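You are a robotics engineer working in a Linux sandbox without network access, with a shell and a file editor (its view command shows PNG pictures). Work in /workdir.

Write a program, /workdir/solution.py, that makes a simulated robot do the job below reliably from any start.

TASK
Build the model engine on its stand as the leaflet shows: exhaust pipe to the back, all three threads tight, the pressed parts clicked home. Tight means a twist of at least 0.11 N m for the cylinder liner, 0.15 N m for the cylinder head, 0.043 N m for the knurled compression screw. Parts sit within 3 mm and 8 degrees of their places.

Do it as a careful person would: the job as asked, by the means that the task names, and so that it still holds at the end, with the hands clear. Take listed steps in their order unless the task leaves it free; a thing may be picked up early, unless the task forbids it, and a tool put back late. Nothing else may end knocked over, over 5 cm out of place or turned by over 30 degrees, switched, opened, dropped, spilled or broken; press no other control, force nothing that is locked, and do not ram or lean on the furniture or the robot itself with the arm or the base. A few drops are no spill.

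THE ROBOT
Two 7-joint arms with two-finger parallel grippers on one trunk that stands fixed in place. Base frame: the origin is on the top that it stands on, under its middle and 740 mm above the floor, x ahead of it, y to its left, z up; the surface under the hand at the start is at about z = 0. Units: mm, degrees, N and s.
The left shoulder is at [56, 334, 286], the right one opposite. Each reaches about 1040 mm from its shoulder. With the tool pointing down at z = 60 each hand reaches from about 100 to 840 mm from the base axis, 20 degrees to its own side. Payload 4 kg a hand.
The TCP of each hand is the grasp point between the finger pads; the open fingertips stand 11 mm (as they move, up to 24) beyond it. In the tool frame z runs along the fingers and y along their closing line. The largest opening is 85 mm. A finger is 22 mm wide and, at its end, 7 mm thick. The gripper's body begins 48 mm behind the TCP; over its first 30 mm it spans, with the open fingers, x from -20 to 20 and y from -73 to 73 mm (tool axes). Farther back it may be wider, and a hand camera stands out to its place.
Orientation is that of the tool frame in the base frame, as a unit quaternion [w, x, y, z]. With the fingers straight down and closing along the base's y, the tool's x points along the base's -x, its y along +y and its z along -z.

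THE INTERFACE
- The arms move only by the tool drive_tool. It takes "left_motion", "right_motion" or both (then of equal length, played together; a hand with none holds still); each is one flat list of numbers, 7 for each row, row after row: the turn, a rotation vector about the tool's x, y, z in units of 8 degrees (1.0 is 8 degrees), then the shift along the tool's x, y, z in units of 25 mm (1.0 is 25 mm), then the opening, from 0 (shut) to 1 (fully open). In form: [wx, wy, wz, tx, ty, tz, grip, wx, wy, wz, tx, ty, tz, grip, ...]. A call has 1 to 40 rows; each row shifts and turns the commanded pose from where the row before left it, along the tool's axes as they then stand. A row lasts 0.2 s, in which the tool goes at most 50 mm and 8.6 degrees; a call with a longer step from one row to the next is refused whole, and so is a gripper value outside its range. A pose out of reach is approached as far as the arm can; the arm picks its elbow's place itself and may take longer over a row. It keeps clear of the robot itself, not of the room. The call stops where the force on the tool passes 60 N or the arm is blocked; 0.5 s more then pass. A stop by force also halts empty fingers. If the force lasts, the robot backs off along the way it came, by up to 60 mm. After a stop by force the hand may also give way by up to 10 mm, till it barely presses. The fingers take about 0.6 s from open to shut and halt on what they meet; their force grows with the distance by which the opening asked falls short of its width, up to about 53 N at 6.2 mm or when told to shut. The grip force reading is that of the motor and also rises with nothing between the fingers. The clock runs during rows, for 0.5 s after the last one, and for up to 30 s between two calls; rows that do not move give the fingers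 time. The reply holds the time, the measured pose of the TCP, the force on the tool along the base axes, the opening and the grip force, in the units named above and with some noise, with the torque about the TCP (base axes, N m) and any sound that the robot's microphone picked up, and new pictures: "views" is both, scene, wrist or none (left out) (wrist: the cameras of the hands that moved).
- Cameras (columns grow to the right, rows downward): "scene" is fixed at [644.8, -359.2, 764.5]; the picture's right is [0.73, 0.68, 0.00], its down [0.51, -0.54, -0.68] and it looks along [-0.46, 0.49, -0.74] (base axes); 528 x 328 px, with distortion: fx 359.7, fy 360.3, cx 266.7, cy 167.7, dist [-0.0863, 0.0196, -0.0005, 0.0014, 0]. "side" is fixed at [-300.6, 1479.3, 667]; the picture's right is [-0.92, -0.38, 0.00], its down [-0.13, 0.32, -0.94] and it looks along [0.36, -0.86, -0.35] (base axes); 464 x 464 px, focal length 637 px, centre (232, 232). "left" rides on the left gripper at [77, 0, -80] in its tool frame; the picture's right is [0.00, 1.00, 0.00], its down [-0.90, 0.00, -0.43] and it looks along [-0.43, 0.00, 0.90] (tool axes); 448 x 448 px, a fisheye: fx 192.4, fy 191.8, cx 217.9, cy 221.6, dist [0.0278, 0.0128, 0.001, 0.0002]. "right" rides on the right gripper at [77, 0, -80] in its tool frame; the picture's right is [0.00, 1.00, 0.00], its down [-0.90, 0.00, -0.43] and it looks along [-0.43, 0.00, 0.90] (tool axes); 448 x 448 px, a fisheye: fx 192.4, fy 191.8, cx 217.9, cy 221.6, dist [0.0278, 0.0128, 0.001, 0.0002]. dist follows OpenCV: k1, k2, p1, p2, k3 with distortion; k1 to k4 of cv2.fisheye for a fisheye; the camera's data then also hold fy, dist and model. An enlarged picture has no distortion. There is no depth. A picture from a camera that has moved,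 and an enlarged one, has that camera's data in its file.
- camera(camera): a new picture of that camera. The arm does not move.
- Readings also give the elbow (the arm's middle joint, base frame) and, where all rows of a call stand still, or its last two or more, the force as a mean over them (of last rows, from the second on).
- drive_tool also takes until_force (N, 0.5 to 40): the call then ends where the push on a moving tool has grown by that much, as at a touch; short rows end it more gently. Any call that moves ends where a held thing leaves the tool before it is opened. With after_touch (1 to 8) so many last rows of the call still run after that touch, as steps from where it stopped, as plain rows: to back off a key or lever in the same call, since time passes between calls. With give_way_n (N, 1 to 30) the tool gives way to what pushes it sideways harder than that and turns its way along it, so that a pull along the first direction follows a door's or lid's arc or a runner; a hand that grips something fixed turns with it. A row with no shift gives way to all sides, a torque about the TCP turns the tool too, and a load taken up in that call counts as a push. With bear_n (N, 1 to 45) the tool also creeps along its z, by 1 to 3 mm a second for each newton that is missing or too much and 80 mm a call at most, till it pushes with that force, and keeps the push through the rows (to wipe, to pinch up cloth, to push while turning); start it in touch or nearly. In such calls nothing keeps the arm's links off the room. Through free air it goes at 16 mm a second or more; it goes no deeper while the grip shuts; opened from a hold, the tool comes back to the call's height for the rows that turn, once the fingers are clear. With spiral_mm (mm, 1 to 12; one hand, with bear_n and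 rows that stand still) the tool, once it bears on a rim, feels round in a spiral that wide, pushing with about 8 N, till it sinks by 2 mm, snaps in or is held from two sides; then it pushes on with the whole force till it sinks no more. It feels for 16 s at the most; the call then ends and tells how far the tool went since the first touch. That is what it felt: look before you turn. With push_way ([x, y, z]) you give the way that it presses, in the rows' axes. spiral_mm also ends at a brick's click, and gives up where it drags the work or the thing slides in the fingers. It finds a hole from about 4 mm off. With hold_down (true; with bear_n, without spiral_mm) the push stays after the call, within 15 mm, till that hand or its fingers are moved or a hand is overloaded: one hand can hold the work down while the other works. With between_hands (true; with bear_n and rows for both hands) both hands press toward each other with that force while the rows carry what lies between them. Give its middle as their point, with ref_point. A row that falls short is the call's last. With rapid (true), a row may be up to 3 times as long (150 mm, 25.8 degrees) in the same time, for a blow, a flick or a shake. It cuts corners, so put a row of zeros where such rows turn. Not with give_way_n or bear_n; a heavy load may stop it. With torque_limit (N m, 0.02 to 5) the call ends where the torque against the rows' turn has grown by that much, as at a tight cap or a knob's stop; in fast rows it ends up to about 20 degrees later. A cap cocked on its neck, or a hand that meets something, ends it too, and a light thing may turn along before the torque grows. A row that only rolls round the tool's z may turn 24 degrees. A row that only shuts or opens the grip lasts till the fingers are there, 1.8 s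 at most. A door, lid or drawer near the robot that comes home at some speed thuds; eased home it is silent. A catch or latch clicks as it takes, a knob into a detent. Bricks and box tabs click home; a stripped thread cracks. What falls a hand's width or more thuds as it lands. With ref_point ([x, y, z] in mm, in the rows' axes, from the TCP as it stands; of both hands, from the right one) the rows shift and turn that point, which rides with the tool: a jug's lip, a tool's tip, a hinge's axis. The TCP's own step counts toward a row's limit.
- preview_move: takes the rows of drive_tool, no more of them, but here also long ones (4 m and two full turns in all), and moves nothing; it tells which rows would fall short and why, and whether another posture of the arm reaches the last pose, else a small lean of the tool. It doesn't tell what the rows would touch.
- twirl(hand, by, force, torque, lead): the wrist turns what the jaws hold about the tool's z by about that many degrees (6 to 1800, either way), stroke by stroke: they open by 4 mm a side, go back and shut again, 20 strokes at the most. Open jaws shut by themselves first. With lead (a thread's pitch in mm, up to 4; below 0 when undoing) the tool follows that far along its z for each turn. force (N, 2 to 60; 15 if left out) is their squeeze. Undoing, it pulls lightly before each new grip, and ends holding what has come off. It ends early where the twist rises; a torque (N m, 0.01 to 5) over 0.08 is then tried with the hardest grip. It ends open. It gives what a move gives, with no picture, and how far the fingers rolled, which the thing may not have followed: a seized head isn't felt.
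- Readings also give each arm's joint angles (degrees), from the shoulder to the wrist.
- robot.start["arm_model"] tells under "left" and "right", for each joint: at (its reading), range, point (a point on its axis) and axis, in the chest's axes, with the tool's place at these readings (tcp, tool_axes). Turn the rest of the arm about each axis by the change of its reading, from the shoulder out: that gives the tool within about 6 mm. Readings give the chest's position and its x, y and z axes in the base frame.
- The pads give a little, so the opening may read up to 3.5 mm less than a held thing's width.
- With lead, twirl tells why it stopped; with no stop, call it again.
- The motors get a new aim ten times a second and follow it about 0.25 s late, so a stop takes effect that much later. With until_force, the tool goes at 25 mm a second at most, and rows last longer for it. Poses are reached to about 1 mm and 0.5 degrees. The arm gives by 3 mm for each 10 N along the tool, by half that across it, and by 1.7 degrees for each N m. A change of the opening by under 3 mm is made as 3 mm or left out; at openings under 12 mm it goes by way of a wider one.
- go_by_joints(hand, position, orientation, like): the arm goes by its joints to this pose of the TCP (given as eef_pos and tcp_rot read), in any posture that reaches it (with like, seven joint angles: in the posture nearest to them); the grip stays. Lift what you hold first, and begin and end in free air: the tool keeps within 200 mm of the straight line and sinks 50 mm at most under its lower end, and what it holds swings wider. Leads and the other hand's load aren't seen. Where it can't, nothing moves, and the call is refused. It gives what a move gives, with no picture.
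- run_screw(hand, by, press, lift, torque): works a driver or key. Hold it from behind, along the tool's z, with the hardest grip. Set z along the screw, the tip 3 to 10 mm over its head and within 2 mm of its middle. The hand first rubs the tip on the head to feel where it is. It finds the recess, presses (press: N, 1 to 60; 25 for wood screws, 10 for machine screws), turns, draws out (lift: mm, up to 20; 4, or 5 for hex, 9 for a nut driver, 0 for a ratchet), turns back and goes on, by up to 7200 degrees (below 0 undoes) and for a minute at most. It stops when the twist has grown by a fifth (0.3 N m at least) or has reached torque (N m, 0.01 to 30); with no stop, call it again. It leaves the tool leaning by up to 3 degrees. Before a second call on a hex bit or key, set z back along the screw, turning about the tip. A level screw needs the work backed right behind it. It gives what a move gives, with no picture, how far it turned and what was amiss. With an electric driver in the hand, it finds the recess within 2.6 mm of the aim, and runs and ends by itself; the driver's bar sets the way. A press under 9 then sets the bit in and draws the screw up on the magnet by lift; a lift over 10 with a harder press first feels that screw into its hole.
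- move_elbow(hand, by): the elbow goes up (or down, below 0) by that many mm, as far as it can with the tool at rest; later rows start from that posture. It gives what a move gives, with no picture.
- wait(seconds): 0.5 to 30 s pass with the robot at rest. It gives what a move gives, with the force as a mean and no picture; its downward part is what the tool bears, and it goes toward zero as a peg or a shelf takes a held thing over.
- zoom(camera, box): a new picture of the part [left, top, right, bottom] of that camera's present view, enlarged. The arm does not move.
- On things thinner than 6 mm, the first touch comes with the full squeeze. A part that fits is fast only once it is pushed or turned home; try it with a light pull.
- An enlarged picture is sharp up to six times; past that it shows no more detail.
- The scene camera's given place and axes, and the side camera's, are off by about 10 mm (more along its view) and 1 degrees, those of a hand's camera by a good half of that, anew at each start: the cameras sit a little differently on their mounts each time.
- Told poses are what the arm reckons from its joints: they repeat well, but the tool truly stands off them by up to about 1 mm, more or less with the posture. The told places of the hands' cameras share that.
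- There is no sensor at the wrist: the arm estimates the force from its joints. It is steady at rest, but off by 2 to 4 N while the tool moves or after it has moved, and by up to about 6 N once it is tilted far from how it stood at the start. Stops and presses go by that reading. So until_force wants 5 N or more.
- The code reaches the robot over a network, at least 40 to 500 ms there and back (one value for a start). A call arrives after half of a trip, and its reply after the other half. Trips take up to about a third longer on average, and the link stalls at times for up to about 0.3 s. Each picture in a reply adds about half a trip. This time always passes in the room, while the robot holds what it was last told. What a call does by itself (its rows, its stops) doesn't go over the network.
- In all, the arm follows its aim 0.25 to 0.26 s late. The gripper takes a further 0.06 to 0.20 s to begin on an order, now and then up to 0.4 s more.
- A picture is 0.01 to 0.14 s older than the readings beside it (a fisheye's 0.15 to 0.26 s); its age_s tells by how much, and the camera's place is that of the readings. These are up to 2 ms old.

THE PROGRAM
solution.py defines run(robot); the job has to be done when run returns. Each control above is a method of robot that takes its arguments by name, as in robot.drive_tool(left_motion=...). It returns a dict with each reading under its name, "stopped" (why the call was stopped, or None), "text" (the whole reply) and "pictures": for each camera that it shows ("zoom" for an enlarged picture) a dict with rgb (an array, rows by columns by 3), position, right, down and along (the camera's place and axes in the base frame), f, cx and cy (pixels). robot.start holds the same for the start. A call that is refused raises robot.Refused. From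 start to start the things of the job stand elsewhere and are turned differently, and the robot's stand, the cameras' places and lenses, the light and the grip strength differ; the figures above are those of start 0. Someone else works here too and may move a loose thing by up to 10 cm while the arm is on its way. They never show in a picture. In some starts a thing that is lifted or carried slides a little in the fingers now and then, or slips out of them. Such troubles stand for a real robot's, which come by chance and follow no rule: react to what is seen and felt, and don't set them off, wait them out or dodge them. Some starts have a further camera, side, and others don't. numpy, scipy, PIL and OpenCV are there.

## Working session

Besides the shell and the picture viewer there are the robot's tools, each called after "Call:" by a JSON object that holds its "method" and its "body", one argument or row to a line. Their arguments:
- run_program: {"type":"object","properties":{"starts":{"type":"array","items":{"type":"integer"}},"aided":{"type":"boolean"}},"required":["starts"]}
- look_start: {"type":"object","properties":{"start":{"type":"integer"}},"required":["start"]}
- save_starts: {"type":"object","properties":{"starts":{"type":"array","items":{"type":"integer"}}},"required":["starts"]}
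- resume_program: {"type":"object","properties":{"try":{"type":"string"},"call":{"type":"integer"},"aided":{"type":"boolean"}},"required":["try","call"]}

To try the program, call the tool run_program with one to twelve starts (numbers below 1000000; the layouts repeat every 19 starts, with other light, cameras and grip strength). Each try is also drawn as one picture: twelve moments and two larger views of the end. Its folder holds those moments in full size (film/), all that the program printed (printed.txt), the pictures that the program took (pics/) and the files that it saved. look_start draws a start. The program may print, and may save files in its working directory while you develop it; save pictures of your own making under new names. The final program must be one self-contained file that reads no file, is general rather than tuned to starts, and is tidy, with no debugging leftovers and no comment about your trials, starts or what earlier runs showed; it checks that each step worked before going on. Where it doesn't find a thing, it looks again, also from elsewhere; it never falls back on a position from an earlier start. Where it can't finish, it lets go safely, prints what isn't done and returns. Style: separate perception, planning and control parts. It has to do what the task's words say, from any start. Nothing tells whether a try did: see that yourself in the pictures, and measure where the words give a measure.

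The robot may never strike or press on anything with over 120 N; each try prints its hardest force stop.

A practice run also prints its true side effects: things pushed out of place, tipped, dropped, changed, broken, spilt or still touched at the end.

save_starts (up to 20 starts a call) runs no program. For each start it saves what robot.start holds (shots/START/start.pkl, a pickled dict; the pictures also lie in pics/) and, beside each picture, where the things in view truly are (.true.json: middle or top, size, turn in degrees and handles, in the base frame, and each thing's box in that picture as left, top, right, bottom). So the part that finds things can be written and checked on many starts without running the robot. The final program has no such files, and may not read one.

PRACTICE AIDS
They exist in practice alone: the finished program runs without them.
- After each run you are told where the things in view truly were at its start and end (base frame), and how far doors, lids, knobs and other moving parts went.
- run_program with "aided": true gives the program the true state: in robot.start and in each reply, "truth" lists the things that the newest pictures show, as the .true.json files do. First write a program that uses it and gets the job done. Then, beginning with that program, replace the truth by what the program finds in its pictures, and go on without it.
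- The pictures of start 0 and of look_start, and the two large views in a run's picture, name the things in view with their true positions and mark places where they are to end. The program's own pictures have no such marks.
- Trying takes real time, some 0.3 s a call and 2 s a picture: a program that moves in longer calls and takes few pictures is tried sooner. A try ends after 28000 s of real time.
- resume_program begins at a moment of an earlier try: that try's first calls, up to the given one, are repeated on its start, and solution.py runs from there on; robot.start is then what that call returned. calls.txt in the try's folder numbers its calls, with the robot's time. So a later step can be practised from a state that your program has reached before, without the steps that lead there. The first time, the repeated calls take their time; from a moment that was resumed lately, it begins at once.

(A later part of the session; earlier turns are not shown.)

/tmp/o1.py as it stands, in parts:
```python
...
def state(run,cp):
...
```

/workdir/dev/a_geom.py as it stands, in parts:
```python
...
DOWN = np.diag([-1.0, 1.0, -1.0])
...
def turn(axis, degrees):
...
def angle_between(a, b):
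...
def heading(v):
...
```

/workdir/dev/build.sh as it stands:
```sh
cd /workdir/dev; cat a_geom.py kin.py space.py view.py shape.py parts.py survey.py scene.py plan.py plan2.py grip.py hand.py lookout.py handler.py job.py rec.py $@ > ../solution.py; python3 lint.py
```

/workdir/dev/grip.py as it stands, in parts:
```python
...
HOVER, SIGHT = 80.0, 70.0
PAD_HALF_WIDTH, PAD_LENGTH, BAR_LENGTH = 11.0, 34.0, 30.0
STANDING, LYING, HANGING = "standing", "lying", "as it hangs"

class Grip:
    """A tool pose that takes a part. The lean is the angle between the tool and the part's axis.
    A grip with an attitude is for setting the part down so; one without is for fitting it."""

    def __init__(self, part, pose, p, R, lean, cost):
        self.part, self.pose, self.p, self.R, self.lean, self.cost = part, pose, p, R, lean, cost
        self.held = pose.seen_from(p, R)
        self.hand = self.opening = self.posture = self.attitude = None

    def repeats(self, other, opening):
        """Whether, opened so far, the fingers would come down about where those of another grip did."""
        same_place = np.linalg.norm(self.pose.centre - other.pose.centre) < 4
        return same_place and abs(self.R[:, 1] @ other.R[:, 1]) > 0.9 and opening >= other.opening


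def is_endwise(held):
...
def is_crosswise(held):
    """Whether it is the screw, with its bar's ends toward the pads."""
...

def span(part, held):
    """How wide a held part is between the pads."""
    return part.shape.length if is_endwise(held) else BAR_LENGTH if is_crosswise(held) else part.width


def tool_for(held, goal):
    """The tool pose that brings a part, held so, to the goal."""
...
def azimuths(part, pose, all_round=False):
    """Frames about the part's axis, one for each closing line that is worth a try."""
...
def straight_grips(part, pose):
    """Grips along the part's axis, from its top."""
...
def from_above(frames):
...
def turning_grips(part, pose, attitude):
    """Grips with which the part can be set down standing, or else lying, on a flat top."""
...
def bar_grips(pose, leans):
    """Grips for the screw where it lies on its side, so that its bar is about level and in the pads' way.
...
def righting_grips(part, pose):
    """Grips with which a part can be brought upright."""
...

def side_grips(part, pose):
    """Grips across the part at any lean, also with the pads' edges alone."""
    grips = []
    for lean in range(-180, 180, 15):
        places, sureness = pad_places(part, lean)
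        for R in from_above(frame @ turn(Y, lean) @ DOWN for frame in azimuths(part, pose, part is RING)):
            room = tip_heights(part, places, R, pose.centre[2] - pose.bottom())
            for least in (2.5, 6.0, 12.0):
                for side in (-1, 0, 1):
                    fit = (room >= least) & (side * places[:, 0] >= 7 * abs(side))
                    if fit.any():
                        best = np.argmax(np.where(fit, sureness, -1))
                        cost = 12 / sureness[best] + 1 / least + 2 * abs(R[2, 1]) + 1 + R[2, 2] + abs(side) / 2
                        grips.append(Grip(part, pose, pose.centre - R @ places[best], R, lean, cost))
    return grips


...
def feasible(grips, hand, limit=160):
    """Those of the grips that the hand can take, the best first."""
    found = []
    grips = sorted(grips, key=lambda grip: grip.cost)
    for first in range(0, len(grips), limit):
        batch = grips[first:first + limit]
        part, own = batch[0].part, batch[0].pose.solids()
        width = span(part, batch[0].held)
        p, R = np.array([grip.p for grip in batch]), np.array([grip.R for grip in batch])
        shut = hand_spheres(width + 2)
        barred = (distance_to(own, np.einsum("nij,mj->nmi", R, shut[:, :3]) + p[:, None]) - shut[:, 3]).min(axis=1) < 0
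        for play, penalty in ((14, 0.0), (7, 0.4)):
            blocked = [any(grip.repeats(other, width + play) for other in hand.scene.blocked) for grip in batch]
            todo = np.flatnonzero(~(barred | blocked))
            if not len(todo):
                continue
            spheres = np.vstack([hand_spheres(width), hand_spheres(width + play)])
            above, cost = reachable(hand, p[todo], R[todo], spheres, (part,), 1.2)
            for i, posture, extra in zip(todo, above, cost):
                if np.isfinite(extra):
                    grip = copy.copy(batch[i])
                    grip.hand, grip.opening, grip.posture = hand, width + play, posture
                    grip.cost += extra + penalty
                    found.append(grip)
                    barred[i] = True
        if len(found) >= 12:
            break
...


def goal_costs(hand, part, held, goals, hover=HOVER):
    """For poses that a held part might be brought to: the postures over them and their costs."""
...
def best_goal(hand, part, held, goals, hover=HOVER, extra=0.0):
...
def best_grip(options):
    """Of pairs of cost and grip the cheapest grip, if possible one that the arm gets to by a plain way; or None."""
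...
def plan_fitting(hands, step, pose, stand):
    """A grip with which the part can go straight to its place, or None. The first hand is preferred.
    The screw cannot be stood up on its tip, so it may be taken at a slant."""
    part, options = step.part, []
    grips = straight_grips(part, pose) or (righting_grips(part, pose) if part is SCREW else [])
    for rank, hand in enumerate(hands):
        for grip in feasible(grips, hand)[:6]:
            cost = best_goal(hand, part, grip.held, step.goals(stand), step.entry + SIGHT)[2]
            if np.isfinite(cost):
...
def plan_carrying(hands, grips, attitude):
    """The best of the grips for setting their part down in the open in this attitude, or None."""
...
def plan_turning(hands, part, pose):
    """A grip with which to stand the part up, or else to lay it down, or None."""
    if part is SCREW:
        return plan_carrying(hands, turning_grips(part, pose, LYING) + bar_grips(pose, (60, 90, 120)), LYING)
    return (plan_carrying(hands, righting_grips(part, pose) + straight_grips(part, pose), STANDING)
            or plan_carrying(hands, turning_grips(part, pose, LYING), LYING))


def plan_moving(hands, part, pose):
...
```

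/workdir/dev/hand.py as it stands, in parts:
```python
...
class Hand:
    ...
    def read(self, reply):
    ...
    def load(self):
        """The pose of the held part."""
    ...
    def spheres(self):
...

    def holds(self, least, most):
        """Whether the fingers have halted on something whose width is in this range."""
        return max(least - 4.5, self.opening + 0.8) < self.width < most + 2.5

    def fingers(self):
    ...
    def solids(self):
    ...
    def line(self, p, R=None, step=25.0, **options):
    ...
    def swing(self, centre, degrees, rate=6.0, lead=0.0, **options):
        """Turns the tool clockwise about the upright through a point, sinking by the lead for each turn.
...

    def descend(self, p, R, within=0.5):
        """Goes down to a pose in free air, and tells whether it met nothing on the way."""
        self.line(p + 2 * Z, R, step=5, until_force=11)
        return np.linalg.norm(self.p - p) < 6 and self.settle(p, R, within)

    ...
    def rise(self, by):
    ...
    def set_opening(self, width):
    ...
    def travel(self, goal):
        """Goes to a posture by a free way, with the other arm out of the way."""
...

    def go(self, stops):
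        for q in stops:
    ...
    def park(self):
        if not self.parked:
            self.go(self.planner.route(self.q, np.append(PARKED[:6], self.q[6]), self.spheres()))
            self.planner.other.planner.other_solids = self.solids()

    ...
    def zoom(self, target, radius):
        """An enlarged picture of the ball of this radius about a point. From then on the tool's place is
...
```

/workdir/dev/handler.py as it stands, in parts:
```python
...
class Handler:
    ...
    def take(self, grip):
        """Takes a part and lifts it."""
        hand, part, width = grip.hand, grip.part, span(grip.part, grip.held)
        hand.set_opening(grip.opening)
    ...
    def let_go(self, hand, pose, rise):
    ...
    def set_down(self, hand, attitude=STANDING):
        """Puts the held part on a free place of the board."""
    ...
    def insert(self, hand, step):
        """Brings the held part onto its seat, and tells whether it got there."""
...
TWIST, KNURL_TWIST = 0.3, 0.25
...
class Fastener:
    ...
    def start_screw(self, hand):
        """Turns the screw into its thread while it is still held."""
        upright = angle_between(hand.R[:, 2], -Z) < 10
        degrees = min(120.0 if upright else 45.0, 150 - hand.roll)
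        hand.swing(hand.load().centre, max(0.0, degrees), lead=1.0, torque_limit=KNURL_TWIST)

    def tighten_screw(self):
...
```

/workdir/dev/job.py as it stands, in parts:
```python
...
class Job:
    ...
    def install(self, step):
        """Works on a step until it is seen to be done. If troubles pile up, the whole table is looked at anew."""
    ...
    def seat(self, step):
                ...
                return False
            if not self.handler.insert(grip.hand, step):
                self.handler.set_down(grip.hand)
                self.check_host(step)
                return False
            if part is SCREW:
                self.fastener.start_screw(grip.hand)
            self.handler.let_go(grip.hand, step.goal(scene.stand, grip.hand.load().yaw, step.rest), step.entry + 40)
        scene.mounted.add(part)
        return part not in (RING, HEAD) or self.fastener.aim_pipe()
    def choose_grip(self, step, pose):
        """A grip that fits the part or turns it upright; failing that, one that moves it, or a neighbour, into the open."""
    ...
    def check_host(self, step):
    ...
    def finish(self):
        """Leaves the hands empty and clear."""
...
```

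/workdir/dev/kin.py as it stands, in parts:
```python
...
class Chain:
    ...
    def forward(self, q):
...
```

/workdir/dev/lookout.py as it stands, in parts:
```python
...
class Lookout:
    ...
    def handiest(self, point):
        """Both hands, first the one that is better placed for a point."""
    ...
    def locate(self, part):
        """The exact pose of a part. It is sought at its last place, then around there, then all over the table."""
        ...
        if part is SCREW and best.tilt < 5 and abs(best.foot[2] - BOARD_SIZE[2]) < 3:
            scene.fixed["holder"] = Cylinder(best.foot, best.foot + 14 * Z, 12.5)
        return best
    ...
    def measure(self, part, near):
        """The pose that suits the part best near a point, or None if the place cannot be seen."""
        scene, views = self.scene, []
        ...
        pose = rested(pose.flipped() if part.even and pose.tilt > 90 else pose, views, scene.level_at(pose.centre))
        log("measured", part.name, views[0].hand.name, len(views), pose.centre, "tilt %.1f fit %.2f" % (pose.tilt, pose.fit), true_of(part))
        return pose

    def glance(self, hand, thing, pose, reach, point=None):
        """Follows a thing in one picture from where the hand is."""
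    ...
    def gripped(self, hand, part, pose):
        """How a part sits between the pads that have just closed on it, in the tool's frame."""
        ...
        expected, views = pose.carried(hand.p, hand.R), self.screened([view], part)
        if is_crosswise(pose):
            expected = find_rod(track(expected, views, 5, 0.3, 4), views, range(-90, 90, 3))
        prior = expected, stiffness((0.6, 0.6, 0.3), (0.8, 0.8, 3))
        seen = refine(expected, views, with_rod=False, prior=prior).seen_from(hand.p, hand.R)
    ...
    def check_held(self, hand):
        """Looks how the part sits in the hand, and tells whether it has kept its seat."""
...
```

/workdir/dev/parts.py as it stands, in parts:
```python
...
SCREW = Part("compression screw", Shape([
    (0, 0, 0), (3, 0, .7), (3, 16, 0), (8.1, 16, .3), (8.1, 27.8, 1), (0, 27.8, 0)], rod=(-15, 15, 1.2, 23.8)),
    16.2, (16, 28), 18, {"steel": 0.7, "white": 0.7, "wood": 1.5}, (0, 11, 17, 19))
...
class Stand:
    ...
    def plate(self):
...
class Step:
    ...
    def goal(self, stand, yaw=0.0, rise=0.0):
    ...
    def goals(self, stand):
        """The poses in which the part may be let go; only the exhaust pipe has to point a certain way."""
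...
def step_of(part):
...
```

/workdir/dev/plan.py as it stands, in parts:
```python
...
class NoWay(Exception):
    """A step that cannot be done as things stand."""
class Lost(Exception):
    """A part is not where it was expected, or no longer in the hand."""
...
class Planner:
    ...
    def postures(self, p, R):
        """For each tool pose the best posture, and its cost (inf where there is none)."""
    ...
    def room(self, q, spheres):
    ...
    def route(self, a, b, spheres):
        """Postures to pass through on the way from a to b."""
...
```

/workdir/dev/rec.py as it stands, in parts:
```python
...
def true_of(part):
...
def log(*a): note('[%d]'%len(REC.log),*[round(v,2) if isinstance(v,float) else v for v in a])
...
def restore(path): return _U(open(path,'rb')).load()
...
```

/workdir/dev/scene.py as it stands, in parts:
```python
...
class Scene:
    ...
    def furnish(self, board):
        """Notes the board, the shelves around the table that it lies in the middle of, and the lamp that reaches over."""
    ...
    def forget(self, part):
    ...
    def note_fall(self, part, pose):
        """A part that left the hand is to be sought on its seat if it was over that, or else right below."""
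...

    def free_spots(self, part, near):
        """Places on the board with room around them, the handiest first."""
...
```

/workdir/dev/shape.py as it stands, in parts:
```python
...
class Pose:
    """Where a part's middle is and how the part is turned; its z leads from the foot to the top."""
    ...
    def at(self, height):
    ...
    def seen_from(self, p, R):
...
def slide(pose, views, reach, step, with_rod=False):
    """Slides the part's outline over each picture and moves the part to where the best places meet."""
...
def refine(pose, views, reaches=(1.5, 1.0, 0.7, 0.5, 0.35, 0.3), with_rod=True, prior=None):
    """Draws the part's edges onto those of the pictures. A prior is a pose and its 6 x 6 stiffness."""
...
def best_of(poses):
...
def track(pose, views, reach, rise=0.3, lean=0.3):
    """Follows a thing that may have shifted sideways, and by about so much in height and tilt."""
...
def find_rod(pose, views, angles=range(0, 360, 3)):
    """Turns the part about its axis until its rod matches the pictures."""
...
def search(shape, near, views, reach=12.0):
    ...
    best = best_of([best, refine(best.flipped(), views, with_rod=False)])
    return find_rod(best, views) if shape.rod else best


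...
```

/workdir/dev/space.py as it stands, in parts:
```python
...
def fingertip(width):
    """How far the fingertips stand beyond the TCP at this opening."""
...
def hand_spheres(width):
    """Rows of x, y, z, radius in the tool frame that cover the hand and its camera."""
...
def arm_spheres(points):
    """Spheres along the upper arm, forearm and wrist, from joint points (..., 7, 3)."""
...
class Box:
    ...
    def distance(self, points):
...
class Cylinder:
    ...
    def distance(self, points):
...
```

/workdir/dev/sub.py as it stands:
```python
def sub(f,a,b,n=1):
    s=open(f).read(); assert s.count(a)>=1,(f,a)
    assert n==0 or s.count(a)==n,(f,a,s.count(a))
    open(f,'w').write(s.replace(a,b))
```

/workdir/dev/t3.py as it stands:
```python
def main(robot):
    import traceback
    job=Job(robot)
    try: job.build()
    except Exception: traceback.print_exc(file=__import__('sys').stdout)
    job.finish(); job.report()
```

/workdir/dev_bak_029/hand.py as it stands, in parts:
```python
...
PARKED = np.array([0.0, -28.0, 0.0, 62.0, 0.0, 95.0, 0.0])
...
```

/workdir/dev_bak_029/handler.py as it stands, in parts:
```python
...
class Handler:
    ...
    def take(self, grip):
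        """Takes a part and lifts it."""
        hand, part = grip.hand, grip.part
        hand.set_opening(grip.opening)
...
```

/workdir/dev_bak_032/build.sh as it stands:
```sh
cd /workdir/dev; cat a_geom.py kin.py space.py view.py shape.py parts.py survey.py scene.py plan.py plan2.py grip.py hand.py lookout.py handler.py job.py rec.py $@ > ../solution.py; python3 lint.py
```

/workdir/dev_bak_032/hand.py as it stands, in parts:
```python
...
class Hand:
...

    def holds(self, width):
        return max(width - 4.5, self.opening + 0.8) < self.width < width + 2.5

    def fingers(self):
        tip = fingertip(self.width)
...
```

```bash
cd /workdir; cp -r dev dev_bak_034; cd dev; diff ../dev_bak_032/grip.py grip.py | head -150; diff ../dev_bak_032/handler.py handler.py; diff ../dev_bak_032/job.py job.py
```

```text
8c8
< PAD_HALF_WIDTH, PAD_LENGTH = 11.0, 34.0
---
> PAD_HALF_WIDTH, PAD_LENGTH, BAR_LENGTH = 11.0, 34.0, 30.0
20a21,25
>     def repeats(self, other, opening):
>         """Whether, opened so far, the fingers would come down about where those of another grip did."""
>         same_place = np.linalg.norm(self.pose.centre - other.pose.centre) < 4
>         return same_place and abs(self.R[:, 1] @ other.R[:, 1]) > 0.9 and opening >= other.opening
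> 
25a31,35
> def is_crosswise(held):
>     """Whether it is the screw, with its bar's ends toward the pads."""
>     return held.shape is SCREW.shape and abs(held.rot[1, 0]) > 0.7
> 
> 
28c38
<     return part.shape.length if is_endwise(held) else part.width
---
>     return part.shape.length if is_endwise(held) else BAR_LENGTH if is_crosswise(held) else part.width
101c111
<     rest_height = part.shape.radius if attitude == LYING else part.shape.length / 2
---
>     rest_height = part.shape.length / 2 if attitude == STANDING else BAR_LENGTH / 2 if part is SCREW else part.shape.radius
122a133,153
> def bar_grips(pose, leans):
>     """Grips for the screw where it lies on its side, so that its bar is about level and in the pads' way.
>     They close on the bar's ends, or on the higher end and the knurl."""
>     if abs(pose.axis[2]) > 0.6:
>         return []
>     grips, bar, across = [], pose.at(pose.shape.rod[3]), unit(np.cross(Z, pose.axis))
>     level = Pose(pose.shape, pose.centre, np.column_stack([across, np.cross(pose.axis, across), pose.axis]))
>     for lean in np.outer(leans, (-1, 1)).ravel():
>         for R in from_above(level.rot @ turn(Z, side) @ turn(Y, lean) @ DOWN for side in (-90, 90)):
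>             corner = R @ [-PAD_HALF_WIDTH * np.clip(3 * R[2, 0], -1, 1), 0, fingertip(BAR_LENGTH)]
>             grips += [Grip(SCREW, level, np.append(bar[:2], pose.bottom() + room) - corner, R, lean, 2 + room)
>                       for room in (1.0, 2.0, 3.0)]
>     return grips
> 
> 
> def righting_grips(part, pose):
>     """Grips with which a part can be brought upright."""
>     grips = turning_grips(part, pose, STANDING)
>     return [grip for grip in grips if abs(grip.lean) <= 60] + bar_grips(pose, (35, 40, 45)) if part is SCREW else grips
> 
> 
181c212,213
<             todo = np.flatnonzero(~barred)
---
>             blocked = [any(grip.repeats(other, width + play) for other in hand.scene.blocked) for grip in batch]
>             todo = np.flatnonzero(~(barred | blocked))
183c215
<                 break
---
>                 continue
227c259
<     grips = sorted(turning_grips(part, goals[0], STANDING), key=lambda grip: grip.cost)
---
>     grips = sorted(righting_grips(part, goals[0]), key=lambda grip: grip.cost)
229c261,262
<     return np.min([goal_costs(hand, part, grip.held, goals)[1] for hand in hands for grip in samples if grip], axis=0)
---
>     costs = [goal_costs(hand, part, goals[0].seen_from(grip.p, grip.R), goals)[1] for hand in hands for grip in samples if grip]
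>     return np.min(costs + [np.full(len(goals), 20.0)], axis=0)
268,270c301
<     grips = straight_grips(part, pose)
<     if part is SCREW and not grips:
<         grips = [grip for grip in turning_grips(part, pose, STANDING) if abs(grip.lean) <= 60]
---
>     grips = straight_grips(part, pose) or (righting_grips(part, pose) if part is SCREW else [])
295c326,328
<     return (plan_carrying(hands, turning_grips(part, pose, STANDING) + straight_grips(part, pose), STANDING)
---
>     if part is SCREW:
>         return plan_carrying(hands, turning_grips(part, pose, LYING) + bar_grips(pose, (60, 90, 120)), LYING)
>     return (plan_carrying(hands, righting_grips(part, pose) + straight_grips(part, pose), STANDING)
25a26
>             self.scene.blocked.append(grip)
27,28c28,30
<         hand.set_opening(width - part.squeeze)
<         if not hand.holds(width):
---
>         least = part.width if is_crosswise(grip.held) else width
>         hand.set_opening(least - part.squeeze)
>         if not hand.holds(least, width):
161c163
<             if not hand.holds(SCREW.width):
---
>             if not hand.holds(SCREW.width, SCREW.width):
112a113
>         scene.blocked.clear()
```

```bash
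cd /workdir/dev; cat > /tmp/e1.py <<'EOF'
import sys,re; sys.path.insert(0,'/workdir/dev')
from sub import sub
def cut(file,start,end):
    s=open(file).read(); a=s.index(start); b=s.index(end,a); open(file,'w').write(s[:a]+s[b:])
g='grip.py'
sub(g,'PAD_HALF_WIDTH, PAD_LENGTH, BAR_LENGTH = 11.0, 34.0, 30.0','PAD_HALF_WIDTH, PAD_LENGTH = 11.0, 34.0\nSHANK_WIDTH, SHANK_HOLD = 6.0, 13.5')
sub(g,'STANDING, LYING, HANGING = "standing", "lying", "as it hangs"','STANDING, LYING, HANGING = "standing", "lying", "as it hangs"')
sub(g,'''    A grip with an attitude is for setting the part down so; one without is for fitting it."""

    def __init__(self, part, pose, p, R, lean, cost):
        self.part, self.pose, self.p, self.R, self.lean, self.cost = part, pose, p, R, lean, cost
        self.held = pose.seen_from(p, R)
''','''    A grip with an attitude is for setting the part down so; one without is for fitting it."""

    def __init__(self, part, pose, p, R, lean, cost, by_shank=False):
        self.part, self.pose, self.p, self.R, self.lean, self.cost = part, pose, p, R, lean, cost
        self.held, self.by_shank = pose.seen_from(p, R), by_shank
        self.width = SHANK_WIDTH if by_shank else span(part, self.held)
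''')
cut(g,'def is_crosswise(held):','def span(part, held):')
sub(g,'return part.shape.length if is_endwise(held) else BAR_LENGTH if is_crosswise(held) else part.width','return part.shape.length if is_endwise(held) else part.width')
sub(g,'rest_height = part.shape.length / 2 if attitude == STANDING else BAR_LENGTH / 2 if part is SCREW else part.shape.radius','rest_height = part.shape.radius if attitude == LYING else part.shape.length / 2')
cut(g,'def bar_grips(pose, leans):','def side_grips(part, pose):')
sub(g,'def side_grips(part, pose):','''def shank_grips(pose):
    """Grips for a screw that has fallen over: its bar then keeps the pads off the knurl."""
    grips = []
    for lean, depth, cost in ((90, 5.5, 0.0), (90, 4.0, 0.5), (-90, 5.5, 2.0), (-90, 4.0, 2.5), (180, 0.0, 0.0)):
        edge = [PAD_HALF_WIDTH * np.sin(np.radians(lean)), 0, fingertip(SHANK_WIDTH) - depth]
        grips += [Grip(SCREW, pose, pose.at(SHANK_HOLD) - R @ edge, R, lean, cost + 2 * abs(R[2, 1]), by_shank=True)
                  for R in from_above(frame @ turn(Y, lean) @ DOWN for frame in azimuths(SCREW, pose, True))]
    return grips


def side_grips(part, pose):''')
sub(g,'''        part, own = batch[0].part, batch[0].pose.solids()
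        width = span(part, batch[0].held)
''','''        part, width, own = batch[0].part, batch[0].width, batch[0].pose.solids()
''')
sub(g,'grips = sorted(righting_grips(part, goals[0]), key=lambda grip: grip.cost)','grips = sorted(turning_grips(part, goals[0], STANDING), key=lambda grip: grip.cost)')
sub(g,'''    costs = [goal_costs(hand, part, goals[0].seen_from(grip.p, grip.R), goals)[1] for hand in hands for grip in samples if grip]
''','''    costs = [goal_costs(hand, part, grip.held, goals)[1] for hand in hands for grip in samples if grip]
''')
sub(g,'''    """A grip with which the part can go straight to its place, or None. The first hand is preferred.
    The screw cannot be stood up on its tip, so it may be taken at a slant."""
    part, options = step.part, []
    grips = straight_grips(part, pose) or (righting_grips(part, pose) if part is SCREW else [])
    for rank, hand in enumerate(hands):
        for grip in feasible(grips, hand)[:6]:
''','''    """A grip with which the part can go straight to its place, or None. The first hand is preferred."""
    part, options = step.part, []
    for rank, hand in enumerate(hands):
        for grip in feasible(straight_grips(part, pose), hand)[:6]:
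''')
sub(g,'''    """A grip with which to stand the part up, or else to lay it down, or None."""
    if part is SCREW:
        return plan_carrying(hands, turning_grips(part, pose, LYING) + bar_grips(pose, (60, 90, 120)), LYING)
    return (plan_carrying(hands, righting_grips(part, pose) + straight_grips(part, pose), STANDING)
''','''    """A grip with which to stand the part up, or else to lay it down, or None.
    The screw cannot stand on its tip, so it is turned by passing it to the other hand."""
    if part is SCREW:
        return best_grip([(grip.cost + 0.6 * rank, grip) for rank, hand in enumerate(hands)
                          for grip in feasible(shank_grips(pose), hand)[:4]])
    return (plan_carrying(hands, turning_grips(part, pose, STANDING) + straight_grips(part, pose), STANDING)
''')
s=open(g).read()
s+='''

def plan_handover(giver):
    """The posture in which a hand that holds the screw's shank offers the knurl, and the other hand's grip on that."""
    taker, middle = giver.planner.other, giver.scene.board.centre * X
    across = np.sign(taker.chain.base[1]) * Y
    poses = [Pose(SCREW.shape, middle + height * Z, turn(Z, heading(across) + yaw) @ turn(Y, tilt) @ turn(Z, roll))
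             for height in (240, 320) for yaw in (-30, 0, 30) for tilt in (45, 65, 90) for roll in range(0, 360, 30)]
    grips = [Grip(SCREW, pose, pose.at(SCREW.hold + fingertip(SCREW.width)), pose.rot @ turn(Z, flip) @ DOWN, 0.0, 0.0)
             for pose in poses for flip in (0, 180)]
    p, R = (np.array(column) for column in zip(*(tool_for(giver.held, grip.pose) for grip in grips)))
    offers, cost = giver.planner.postures(p, R)
    waits, strain = taker.planner.postures(np.array([grip.p - HOVER * grip.R[:, 2] for grip in grips]),
                                           np.array([grip.R for grip in grips]))
    cost += strain + p[:, 2] / 200 + R[:, 2, 2] + (offers[:, 6] / 200) ** 2 + (waits[:, 6] / 200) ** 2
    for i in np.argsort(cost):
        if np.isfinite(cost[i]) and R[i, :, 2] @ across > 0.3 and all(
                hand.planner.room(q[i:i + 1], hand.spheres())[0] > 20 for hand, q in ((giver, offers), (taker, waits))):
            grips[i].hand, grips[i].opening, grips[i].posture = taker, SCREW.width + 12, waits[i]
            return offers[i], grips[i]
    raise NoWay("the hands cannot meet")
'''
open(g,'w').write(s)

h='hand.py'
sub(h,'''    def holds(self, least, most):
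        """Whether the fingers have halted on something whose width is in this range."""
        return max(least - 4.5, self.opening + 0.8) < self.width < most + 2.5
''','''    def holds(self, width):
        """Whether the fingers have halted on something of this width."""
        return max(width - 4.5, self.opening + 0.8) < self.width < width + 2.5
''')
sub(h,'''            self.go(self.planner.route(self.q, np.append(PARKED[:6], self.q[6]), self.spheres()))
''','''            self.go_past(np.append(PARKED[:6], self.q[6]))
''')
sub(h,'''    def go(self, stops):''','''    def go_past(self, goal):
        """Goes to a posture by a free way, with the other arm staying where it is."""
        planner = copy.copy(self.planner)
        planner.other_solids = planner.other.solids()
        self.go(planner.route(self.q, goal, self.spheres()))

    def go(self, stops):''')

d='handler.py'
sub(d,'hand, part, width = grip.hand, grip.part, span(grip.part, grip.held)','hand, part = grip.hand, grip.part')
sub(d,'''        least = part.width if is_crosswise(grip.held) else width
        hand.set_opening(least - part.squeeze)
        if not hand.holds(least, width):
            hand.set_opening(grip.opening)
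            raise Lost("the fingers did not close on the %s" % part.name)
        hand.held, hand.part = self.lookout.gripped(hand, part, seen), part
        self.scene.forget(part)
        hand.rise(HOVER)
''','''        self.close_on(grip, seen)
        self.scene.forget(part)
        hand.rise(HOVER)

    def close_on(self, grip, pose):
        hand, part = grip.hand, grip.part
        hand.set_opening(grip.width - part.squeeze)
        if not hand.holds(grip.width):
            hand.set_opening(grip.opening)
            raise Lost("the fingers did not close on the %s" % part.name)
        hand.held, hand.part = self.lookout.gripped(hand, part, pose), part

    def hand_over(self, giver):
        """Passes the screw from the hand that holds its shank to the other one, and returns that hand."""
        for _ in range(3):
            offer, grip = plan_handover(giver)
            giver.travel(offer)
            if self.lookout.check_held(giver):
                break
        taker, (p, R) = grip.hand, tool_for(grip.held, giver.load())
        taker.set_opening(grip.opening)
        taker.go_past(grip.posture)
        try:
            taker.zoom(giver.load().centre, 40)
            if not taker.approach(p, R, -R[:, 2]):
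                raise Lost("the fingers met something on the way to the %s" % SCREW.name)
            self.close_on(grip, giver.load())
            giver.part = giver.held = None
            giver.set_opening(SHANK_WIDTH + 14)
        finally:
            empty = taker if giver.part else giver
            empty.line(empty.p - HOVER * empty.R[:, 2], step=12)
            empty.park()
        return taker
''')
sub(d,'hand.holds(SCREW.width, SCREW.width)','hand.holds(SCREW.width)')
sub(d,'if not taker.approach(p, R, -R[:, 2]):','if not taker.descend(p, R, origin=-R[:, 2]):')
sub(h,'''    def descend(self, p, R, within=0.5):
        """Goes down to a pose in free air, and tells whether it met nothing on the way."""
        self.line(p + 2 * Z, R, step=5, until_force=11)
''','''    def descend(self, p, R, within=0.5, origin=Z):
        """Goes to a pose in free air, as a rule from above, and tells whether it met nothing on the way."""
        self.line(p + 2 * origin, R, step=5, until_force=11)
''')
l='lookout.py'
sub(l,'''        if is_crosswise(pose):
            expected = find_rod(track(expected, views, 5, 0.3, 4), views, range(-90, 90, 3))
''','')
sub(l,'''            scene.fixed["holder"] = Cylinder(best.foot, best.foot + 14 * Z, 12.5)''','''            scene.fixed.setdefault("holder", Cylinder(best.foot, best.foot + 14 * Z, 12.5))''')
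sub(l,'''        """The pose that suits the part best near a point, or None if the place cannot be seen."""''','''        """The pose that suits the part best near a point; None if the place cannot be seen, or if the pose is sunk
        into the top, as the match with a print or a bolt would be."""''')
sub(l,'''"tilt %.1f fit %.2f" % (pose.tilt, pose.fit), true_of(part))
        return pose

    def glance''','''"tilt %.1f fit %.2f" % (pose.tilt, pose.fit), true_of(part))
        return pose if scene.above_tops(pose.centre) > min(part.shape.radius, part.shape.length / 2) / 2 else None

    def glance''')
sub('scene.py','''    def free_spots(''','''    def above_tops(self, point):
        """How far a point is from the table, the board and the stand's plate."""
        return min(box.distance(point) for box in (self.fixed["table"], self.board, self.stand.plate()))

    def free_spots(''')
sub('shape.py','''    return find_rod(best, views) if shape.rod else best
''','''    if not shape.rod:
        return best
    lying = [slide(Pose(shape, near, turn(Z, yaw) @ turn(X, 90) @ turn(Z, roll)), views, reach, step, with_rod=True)
             for yaw in range(0, 360, 10) for roll in (-25, 0, 25)]
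    return best_of([find_rod(best, views), refine(best_of(lying), views)])
''')
sub('job.py','''            if not self.handler.insert(grip.hand, step):
                self.handler.set_down(grip.hand)
                self.check_host(step)
                return False
            if part is SCREW:
                self.fastener.start_screw(grip.hand)
            self.handler.let_go(grip.hand, step.goal(scene.stand, grip.hand.load().yaw, step.rest), step.entry + 40)
''','''            hand = self.handler.hand_over(grip.hand) if grip.by_shank else grip.hand
            if not self.handler.insert(hand, step):
                self.handler.set_down(hand)
                self.check_host(step)
                return False
            if part is SCREW:
                self.fastener.start_screw(hand)
            self.handler.let_go(hand, step.goal(scene.stand, hand.load().yaw, step.rest), step.entry + 40)
''')
sub(d,'''        upright = angle_between(hand.R[:, 2], -Z) < 10
        degrees = min(120.0 if upright else 45.0, 150 - hand.roll)
        hand.swing(hand.load().centre, max(0.0, degrees), lead=1.0, torque_limit=KNURL_TWIST)
''','''        upright = angle_between(hand.R[:, 2], -Z) < 10
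        degrees = np.clip(150 - hand.roll, 0, 120 if upright else 45)
        hand.swing(hand.load().centre, degrees, lead=1.0, torque_limit=KNURL_TWIST)
''')
EOF
python3 /tmp/e1.py && sh build.sh t3.py; grep -n "CP" ../runs/033_start1002/trace.txt; grep -n "screw" ../runs/033_start1002/trace.txt | head -5; grep -n "CP screw" ../runs/033_start1003/trace.txt
```

```text
unknown attrs ['Pickler', 'Unpickler', '__module__', 'drive_tool', 'format_exc', 'go_by_joints', 'print_exc', 'stdout']
unused ['restore', 'run', 'time'] ['persistent_id', 'persistent_load']
5:CP liner 53
26:CP ring 135
38:CP jacket 178
48:CP piston 216
63:CP head 258
99:CP screw 434
126:CP venturi 531
153:CP filter 635
180:CP tank 745
190:CP cap 779
99:CP screw 434
100:[441] measured compression screw right 3 [ 375.31 -269.95   28.9 ] tilt 0.0 fit 0.56 true [375.0, -270.0, 29.0] t0 y-90.0
125:[531] inspect compression screw [0.81 0.59 0.2 ] tilt 0.3 yaw -167.2 fit 0.44 true [275.0, 15.0, 150.0] t0 y13.0
208:[832] inspect compression screw [ 0.33 -0.12  0.66] tilt 0.1 yaw -166.1 fit 0.63 true [275.0, 15.0, 150.0] t0 y13.0
83:CP screw 338
```

```bash
cat > /tmp/h1.py <<'EOF'
exec(open('/tmp/o1.py').read())
import time
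for run in ('033_start1003','033_start1005'):
    job=state(run,'screw'); sc=job.scene; sc.blocked=[]; sc.furnish(sc.board)
    for h in job.hands: h.q=PARKED.copy(); p,R,_,_=h.chain.forward(h.q[None]); h.p,h.R=p[0],R[0]
    for h in job.hands: h.planner.other_solids=h.planner.other.solids()
    rng=np.random.default_rng(1); print(run,sc.board.centre)
    for k in range(10):
        sc.forget(SCREW); spot=rng.choice(sc.free_spots(SCREW,sc.board.centre+[0,rng.uniform(-250,250),0])[:4])
        up=k%5==4
        pose=Pose(SCREW.shape,spot+(13.9 if up else 8.1)*Z,turn(Z,rng.uniform(0,360))@turn(X,180 if up else 90)@turn(Z,rng.uniform(-27,27)))
        sc.poses[SCREW]=pose; t=time.time()
        g=plan_turning(job.lookout.handiest(pose.centre),SCREW,pose)
        if g is None: print(k,'no grip',pose.centre); continue
        h=g.hand; h.part,h.held,h.width=SCREW,g.held,5.; sc.forget(SCREW)
        offer,g2=plan_handover(h); p,R,pts,_=h.chain.forward(offer[None]); tk=g2.hand
        A=hand_spheres(5); B=hand_spheres(g2.opening); PA=A[:,:3]@R[0].T+p[0]; PB=B[:,:3]@g2.R.T+g2.p
        D=np.linalg.norm(PA[:,None]-PB[None],axis=2)-A[:,3,None]-B[None,:,3]
        big=D[A[:,3]>1][:,B[:,3]>1].min()
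        aA=arm_spheres(pts)[0]; aB=arm_spheres(tk.chain.forward(g2.posture[None])[2])[0]
        q0,p0,R0=h.q,h.p,h.R; h.q,h.p,h.R=offer,p[0],R[0]; tk.width=g2.opening
        pl=copy.copy(tk.planner); pl.other_solids=h.solids(); way=pl.route(tk.q,g2.posture,tk.spheres())
        h.q,h.p,h.R=q0,p0,R0
        print(k,h.name,g.lean,'roll %.2f'%g.R[2,1],'at',g2.pose.centre,'tilt %.0f'%g2.pose.tilt,'zA',R[0][:,2],'gap %.1f big %.0f arms %.0f'%(D.min(),big,np.linalg.norm(aA[:,None]-aB[None],axis=2).min()),len(way),offer.round(),g2.posture.round(),'%.1fs'%(time.time()-t))
        h.part=h.held=None
EOF
cd /tmp; python3 h1.py
```

```text
033_start1003 [314.   58.    7.5]
0 right 90 roll 0.00 at [314.   0. 240.] tilt 65 zA [ 0.12  0.41 -0.9 ] gap 4.7 big 30 arms 307 2 [ 41.   2.   0. 121. -23.  36.  36.] [  0.  32.   0. 104. -52.  91.  23.] 0.3s
1 left 90 roll 0.00 at [314.   0. 240.] tilt 65 zA [-0.06 -0.5  -0.86] gap 4.8 big 30 arms 307 2 [ 30.   8.   0. 118. -39.  48.  59.] [  0.  32.   0. 104. -52.  91.  53.] 0.3s
2 left 90 roll 0.00 at [314.   0. 240.] tilt 65 zA [ 0.   -0.47 -0.88] gap 4.6 big 30 arms 307 2 [ 33.   6.   0. 119. -35.  44.  53.] [  0.  32.   0. 104. -52.  91.  53.] 0.3s
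3 right 90 roll 0.00 at [314.   0. 240.] tilt 65 zA [-0.01  0.48 -0.88] gap 4.7 big 30 arms 307 2 [ 33.   6.   0. 119. -36.  45.  54.] [  0.  32.   0. 104. -52.  91.  23.] 0.3s
4 right 180 roll 0.00 at [314.   0. 320.] tilt 65 zA [-0.    0.91  0.42] gap 4.8 big 73 arms 417 2 [-18.  71. -30. 138. -85.  84. -42.] [-11.   3.   0. 129. -64.  81.  12.] 0.4s
5 right 90 roll 0.00 at [314.   0. 240.] tilt 65 zA [-0.04  0.49 -0.87] gap 4.6 big 30 arms 307 2 [ 31.   7.   0. 119. -37.  47.  57.] [  0.  32.   0. 104. -52.  91.  23.] 0.3s
6 right 90 roll 0.00 at [314.   0. 240.] tilt 65 zA [ 0.13  0.41 -0.9 ] gap 4.7 big 30 arms 307 2 [ 42.   2.   0. 122. -22.  36.  34.] [  0.  32.   0. 104. -52.  91.  23.] 0.3s
7 left 90 roll 0.00 at [314.   0. 240.] tilt 65 zA [-0.07 -0.5  -0.86] gap 4.6 big 30 arms 307 2 [ 30.   8.   0. 118. -39.  49.  59.] [  0.  32.   0. 104. -52.  91.  23.] 0.3s
8 right 90 roll 0.00 at [314.   0. 240.] tilt 65 zA [-0.11  0.52 -0.85] gap 4.8 big 30 arms 307 2 [ 28.  10.   0. 117. -41.  52.  62.] [  0.  32.   0. 104. -52.  91.  53.] 0.3s
9 right 180 roll -0.00 at [314.   0. 320.] tilt 65 zA [-0.    0.91  0.42] gap 4.7 big 74 arms 417 2 [-18.  71. -30. 138. -85.  84.  14.] [-11.   3.   0. 129. -64.  81.  12.] 0.5s
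033_start1005 [316.  -90.    7.5]
0 left 90 roll 0.00 at [316.   0. 240.] tilt 65 zA [ 0.3  -0.31 -0.9 ] gap 4.7 big 30 arms 307 2 [ 55.   1.   0. 123.   7.  31.  -1.] [  0.  32.   0. 103. -52.  91.  83.] 0.3s
1 left 90 roll 0.00 at [316.   0. 240.] tilt 65 zA [-0.06 -0.5  -0.86] gap 4.8 big 30 arms 307 2 [ 30.   8.   0. 118. -38.  48.  59.] [  0.  32.   0. 103. -52.  91.  53.] 0.3s
2 right 90 roll 0.00 at [316.   0. 240.] tilt 65 zA [-0.04  0.49 -0.87] gap 4.6 big 30 arms 307 2 [ 31.   7.   0. 118. -37.  47.  57.] [  0.  32.   0. 103. -52.  91.  23.] 0.3s
3 right 90 roll 0.00 at [316.   0. 240.] tilt 65 zA [-0.01  0.48 -0.88] gap 4.7 big 30 arms 307 2 [ 33.   6.   0. 119. -36.  45.  54.] [  0.  32.   0. 103. -52.  91.  23.] 0.3s
4 right 180 roll 0.00 at [316.   0. 320.] tilt 65 zA [0.   0.91 0.42] gap 4.8 big 73 arms 417 2 [-18.  71. -30. 138. -85.  84. -12.] [-11.   4.   0. 128. -64.  81.  42.] 0.5s
5 right 90 roll 0.00 at [316.   0. 240.] tilt 65 zA [-0.04  0.49 -0.87] gap 4.6 big 30 arms 307 2 [ 31.   7.   0. 118. -37.  47.  57.] [  0.  32.   0. 103. -52.  91.  23.] 0.3s
6 right 90 roll 0.00 at [316.   0. 240.] tilt 65 zA [ 0.13  0.41 -0.9 ] gap 4.7 big 30 arms 307 2 [ 42.   2.   0. 121. -22.  36.  35.] [  0.  32.   0. 103. -52.  91.  23.] 0.3s
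7 left 90 roll 0.00 at [316.   0. 240.] tilt 65 zA [-0.07 -0.5  -0.86] gap 4.6 big 30 arms 307 2 [ 30.   8.   0. 118. -39.  49.  59.] [  0.  32.   0. 103. -52.  91.  23.] 0.3s
8 right 90 roll 0.00 at [316.   0. 240.] tilt 65 zA [-0.11  0.52 -0.85] gap 4.8 big 30 arms 307 2 [ 28.  10.   0. 117. -41.  52.  63.] [  0.  32.   0. 103. -52.  91.  53.] 0.3sTraceback (most recent call last):
  File "/tmp/h1.py", line 16, in <module>
    offer,g2=plan_handover(h); p,R,pts,_=h.chain.forward(offer[None]); tk=g2.hand
             ~~~~~~~~~~~~~^^^
  File "/workdir/solution.py", line 1717, in plan_handover
    raise NoWay("the hands cannot meet")
NoWay: the hands cannot meet
```

```bash
cd /workdir/dev; python3 - <<'EOF'
from sub import sub
sub('grip.py','for height in (240, 320) for yaw in (-30, 0, 30) for tilt in (45, 65, 90) for roll in range(0, 360, 30)]','for height in (240, 330, 420) for yaw in (-30, 0, 30) for tilt in (65, 90) for roll in range(0, 360, 30)]')
EOF
sh build.sh t3.py >/dev/null; cd /tmp; python3 h1.py | grep -E " 180 |^033|Error|NoWay"
cd /workdir/dev; cat > t4.py <<'EOF'
def main(robot):
    import traceback
    job=restore('/workdir/runs/033_start1003/cp_screw.pkl'); sc=job.scene
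    sc.blocked=[]; sc.furnish(sc.board); step=step_of(SCREW); rng=np.random.default_rng(3)
    try:
        for k in range(5):
            pose=job.lookout.locate(SCREW); grip=job.choose_grip(step,pose); job.handler.take(grip); hand=grip.hand
            log('TEST',k,hand.name,grip.lean,grip.by_shank,hand.width)
            if grip.by_shank:
                hand=job.handler.hand_over(hand); log('passed',hand.name,hand.width)
            goal,posture,cost=best_goal(hand,SCREW,hand.held,step.goals(sc.stand),step.entry+SIGHT)
            hand.travel(posture); job.lookout.check_held(hand)
            spot=sc.free_spots(SCREW,sc.board.centre+[0,rng.uniform(-250,250),0])[0]
            goals=[Pose(SCREW.shape,spot+42*Z,turn(Z,y)@turn(Y,25)) for y in range(0,360,30)]
            goal,posture,cost=best_goal(hand,SCREW,hand.held,goals,extra=rng.uniform(0,2,12))
            hand.travel(posture); hand.descend(*tool_for(hand.held,goal),1.0)
            pose=hand.load(); hand.part=hand.held=None; hand.set_opening(40); sc.note_fall(SCREW,pose); hand.rise(80)
        job.install(step)
    except Exception: traceback.print_exc(file=__import__('sys').stdout)
    job.finish()
EOF
sh build.sh t4.py
```

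```text
033_start1003 [314.   58.    7.5]
4 right 180 roll 0.00 at [314.   0. 420.] tilt 90 zA [-0.  1. -0.] gap 4.8 big 73 arms 417 2 [ -1.  14.   0. 137. -89.  91.  26.] [-19.  15.   0. 135. -73. 100. -29.] 0.3s
9 right 180 roll -0.00 at [314.   0. 420.] tilt 90 zA [-0.  1.  0.] gap 4.7 big 74 arms 417 2 [ -1.  14.   0. 137. -89.  91. -38.] [-19.  15.   0. 135. -73. 100.  31.] 0.4s
033_start1005 [316.  -90.    7.5]
4 right 180 roll 0.00 at [316.   0. 420.] tilt 90 zA [-0.  1.  0.] gap 4.8 big 73 arms 417 2 [ -1.  14.   0. 137. -89.  91.  25.] [-19.  15.   0. 134. -73. 100. -29.] 0.4s
9 left 180 roll -0.00 at [316.   0. 420.] tilt 90 zA [-0. -1. -0.] gap 5.0 big 73 arms 417 2 [ -1.  14.   0. 137. -89.  91.  10.] [-19.  15.   0. 134. -73. 100. -29.] 0.4s
unknown attrs ['Pickler', 'Unpickler', '__module__', 'drive_tool', 'format_exc', 'go_by_joints', 'print_exc', 'stdout']
unused ['Job', 'run', 'time'] ['build', 'persistent_id', 'persistent_load', 'report']
```

Call:
{"method": "resume_program", "body": {
  "try": "033_start1003",
  "call": 338,
  "aided": true
}}

```text
start 1003: the program ran to its end; ended at 1823 s after 392 calls; force stops 0; side effects: none; picture: runs/035_start1003/film.png
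truly, at the start (base frame, mm): exhaust ring middle [265.0, 337.0, 21.0], turned -55.0 degrees; finned jacket middle [371.0, 129.0, 26.0], turned -53.0 degrees; fuel tank middle [396.0, -75.0, 45.0], turned 159.0 degrees; cylinder liner middle [214.0, 219.0, 31.0], turned -144.0 degrees; contra piston middle [370.0, 330.0, 23.0], turned -90.0 degrees; cylinder head middle [149.0, -94.0, 12.0], turned -120.0 degrees; knurled compression screw middle [375.0, -220.0, 29.0], turned -90.0 degrees; intake venturi middle [395.0, 270.0, 23.0], turned 149.0 degrees; air filter middle [366.0, 20.0, 27.0], turned 15.0 degrees; tank cap middle [234.0, -289.0, 11.0], turned 31.0 degrees; model engine leaflet middle [594.0, 125.0, 133.0], turned -86.0 degrees; engine crankcase middle [275.0, 60.0, 59.0], turned -90.0 degrees; engine board middle [315.0, 60.0, 15.0], turned -90.0 degrees
truly, at the end (base frame, mm): exhaust ring middle [287.0, 66.0, 93.0], turned -87.0 degrees; finned jacket middle [274.0, 65.0, 110.0], turned -81.0 degrees; fuel tank middle [396.0, -75.0, 45.0], turned 159.0 degrees; cylinder liner middle [274.0, 65.0, 103.0], turned -178.0 degrees; contra piston middle [274.0, 65.0, 129.0], turned 151.0 degrees; cylinder head middle [274.0, 65.0, 133.0], turned -141.0 degrees; knurled compression screw middle [274.0, 65.0, 150.0], turned 90.0 degrees; intake venturi middle [395.0, 270.0, 23.0], turned 149.0 degrees; air filter middle [366.0, 20.0, 27.0], turned 15.0 degrees; tank cap middle [234.0, -289.0, 11.0], turned 31.0 degrees
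```

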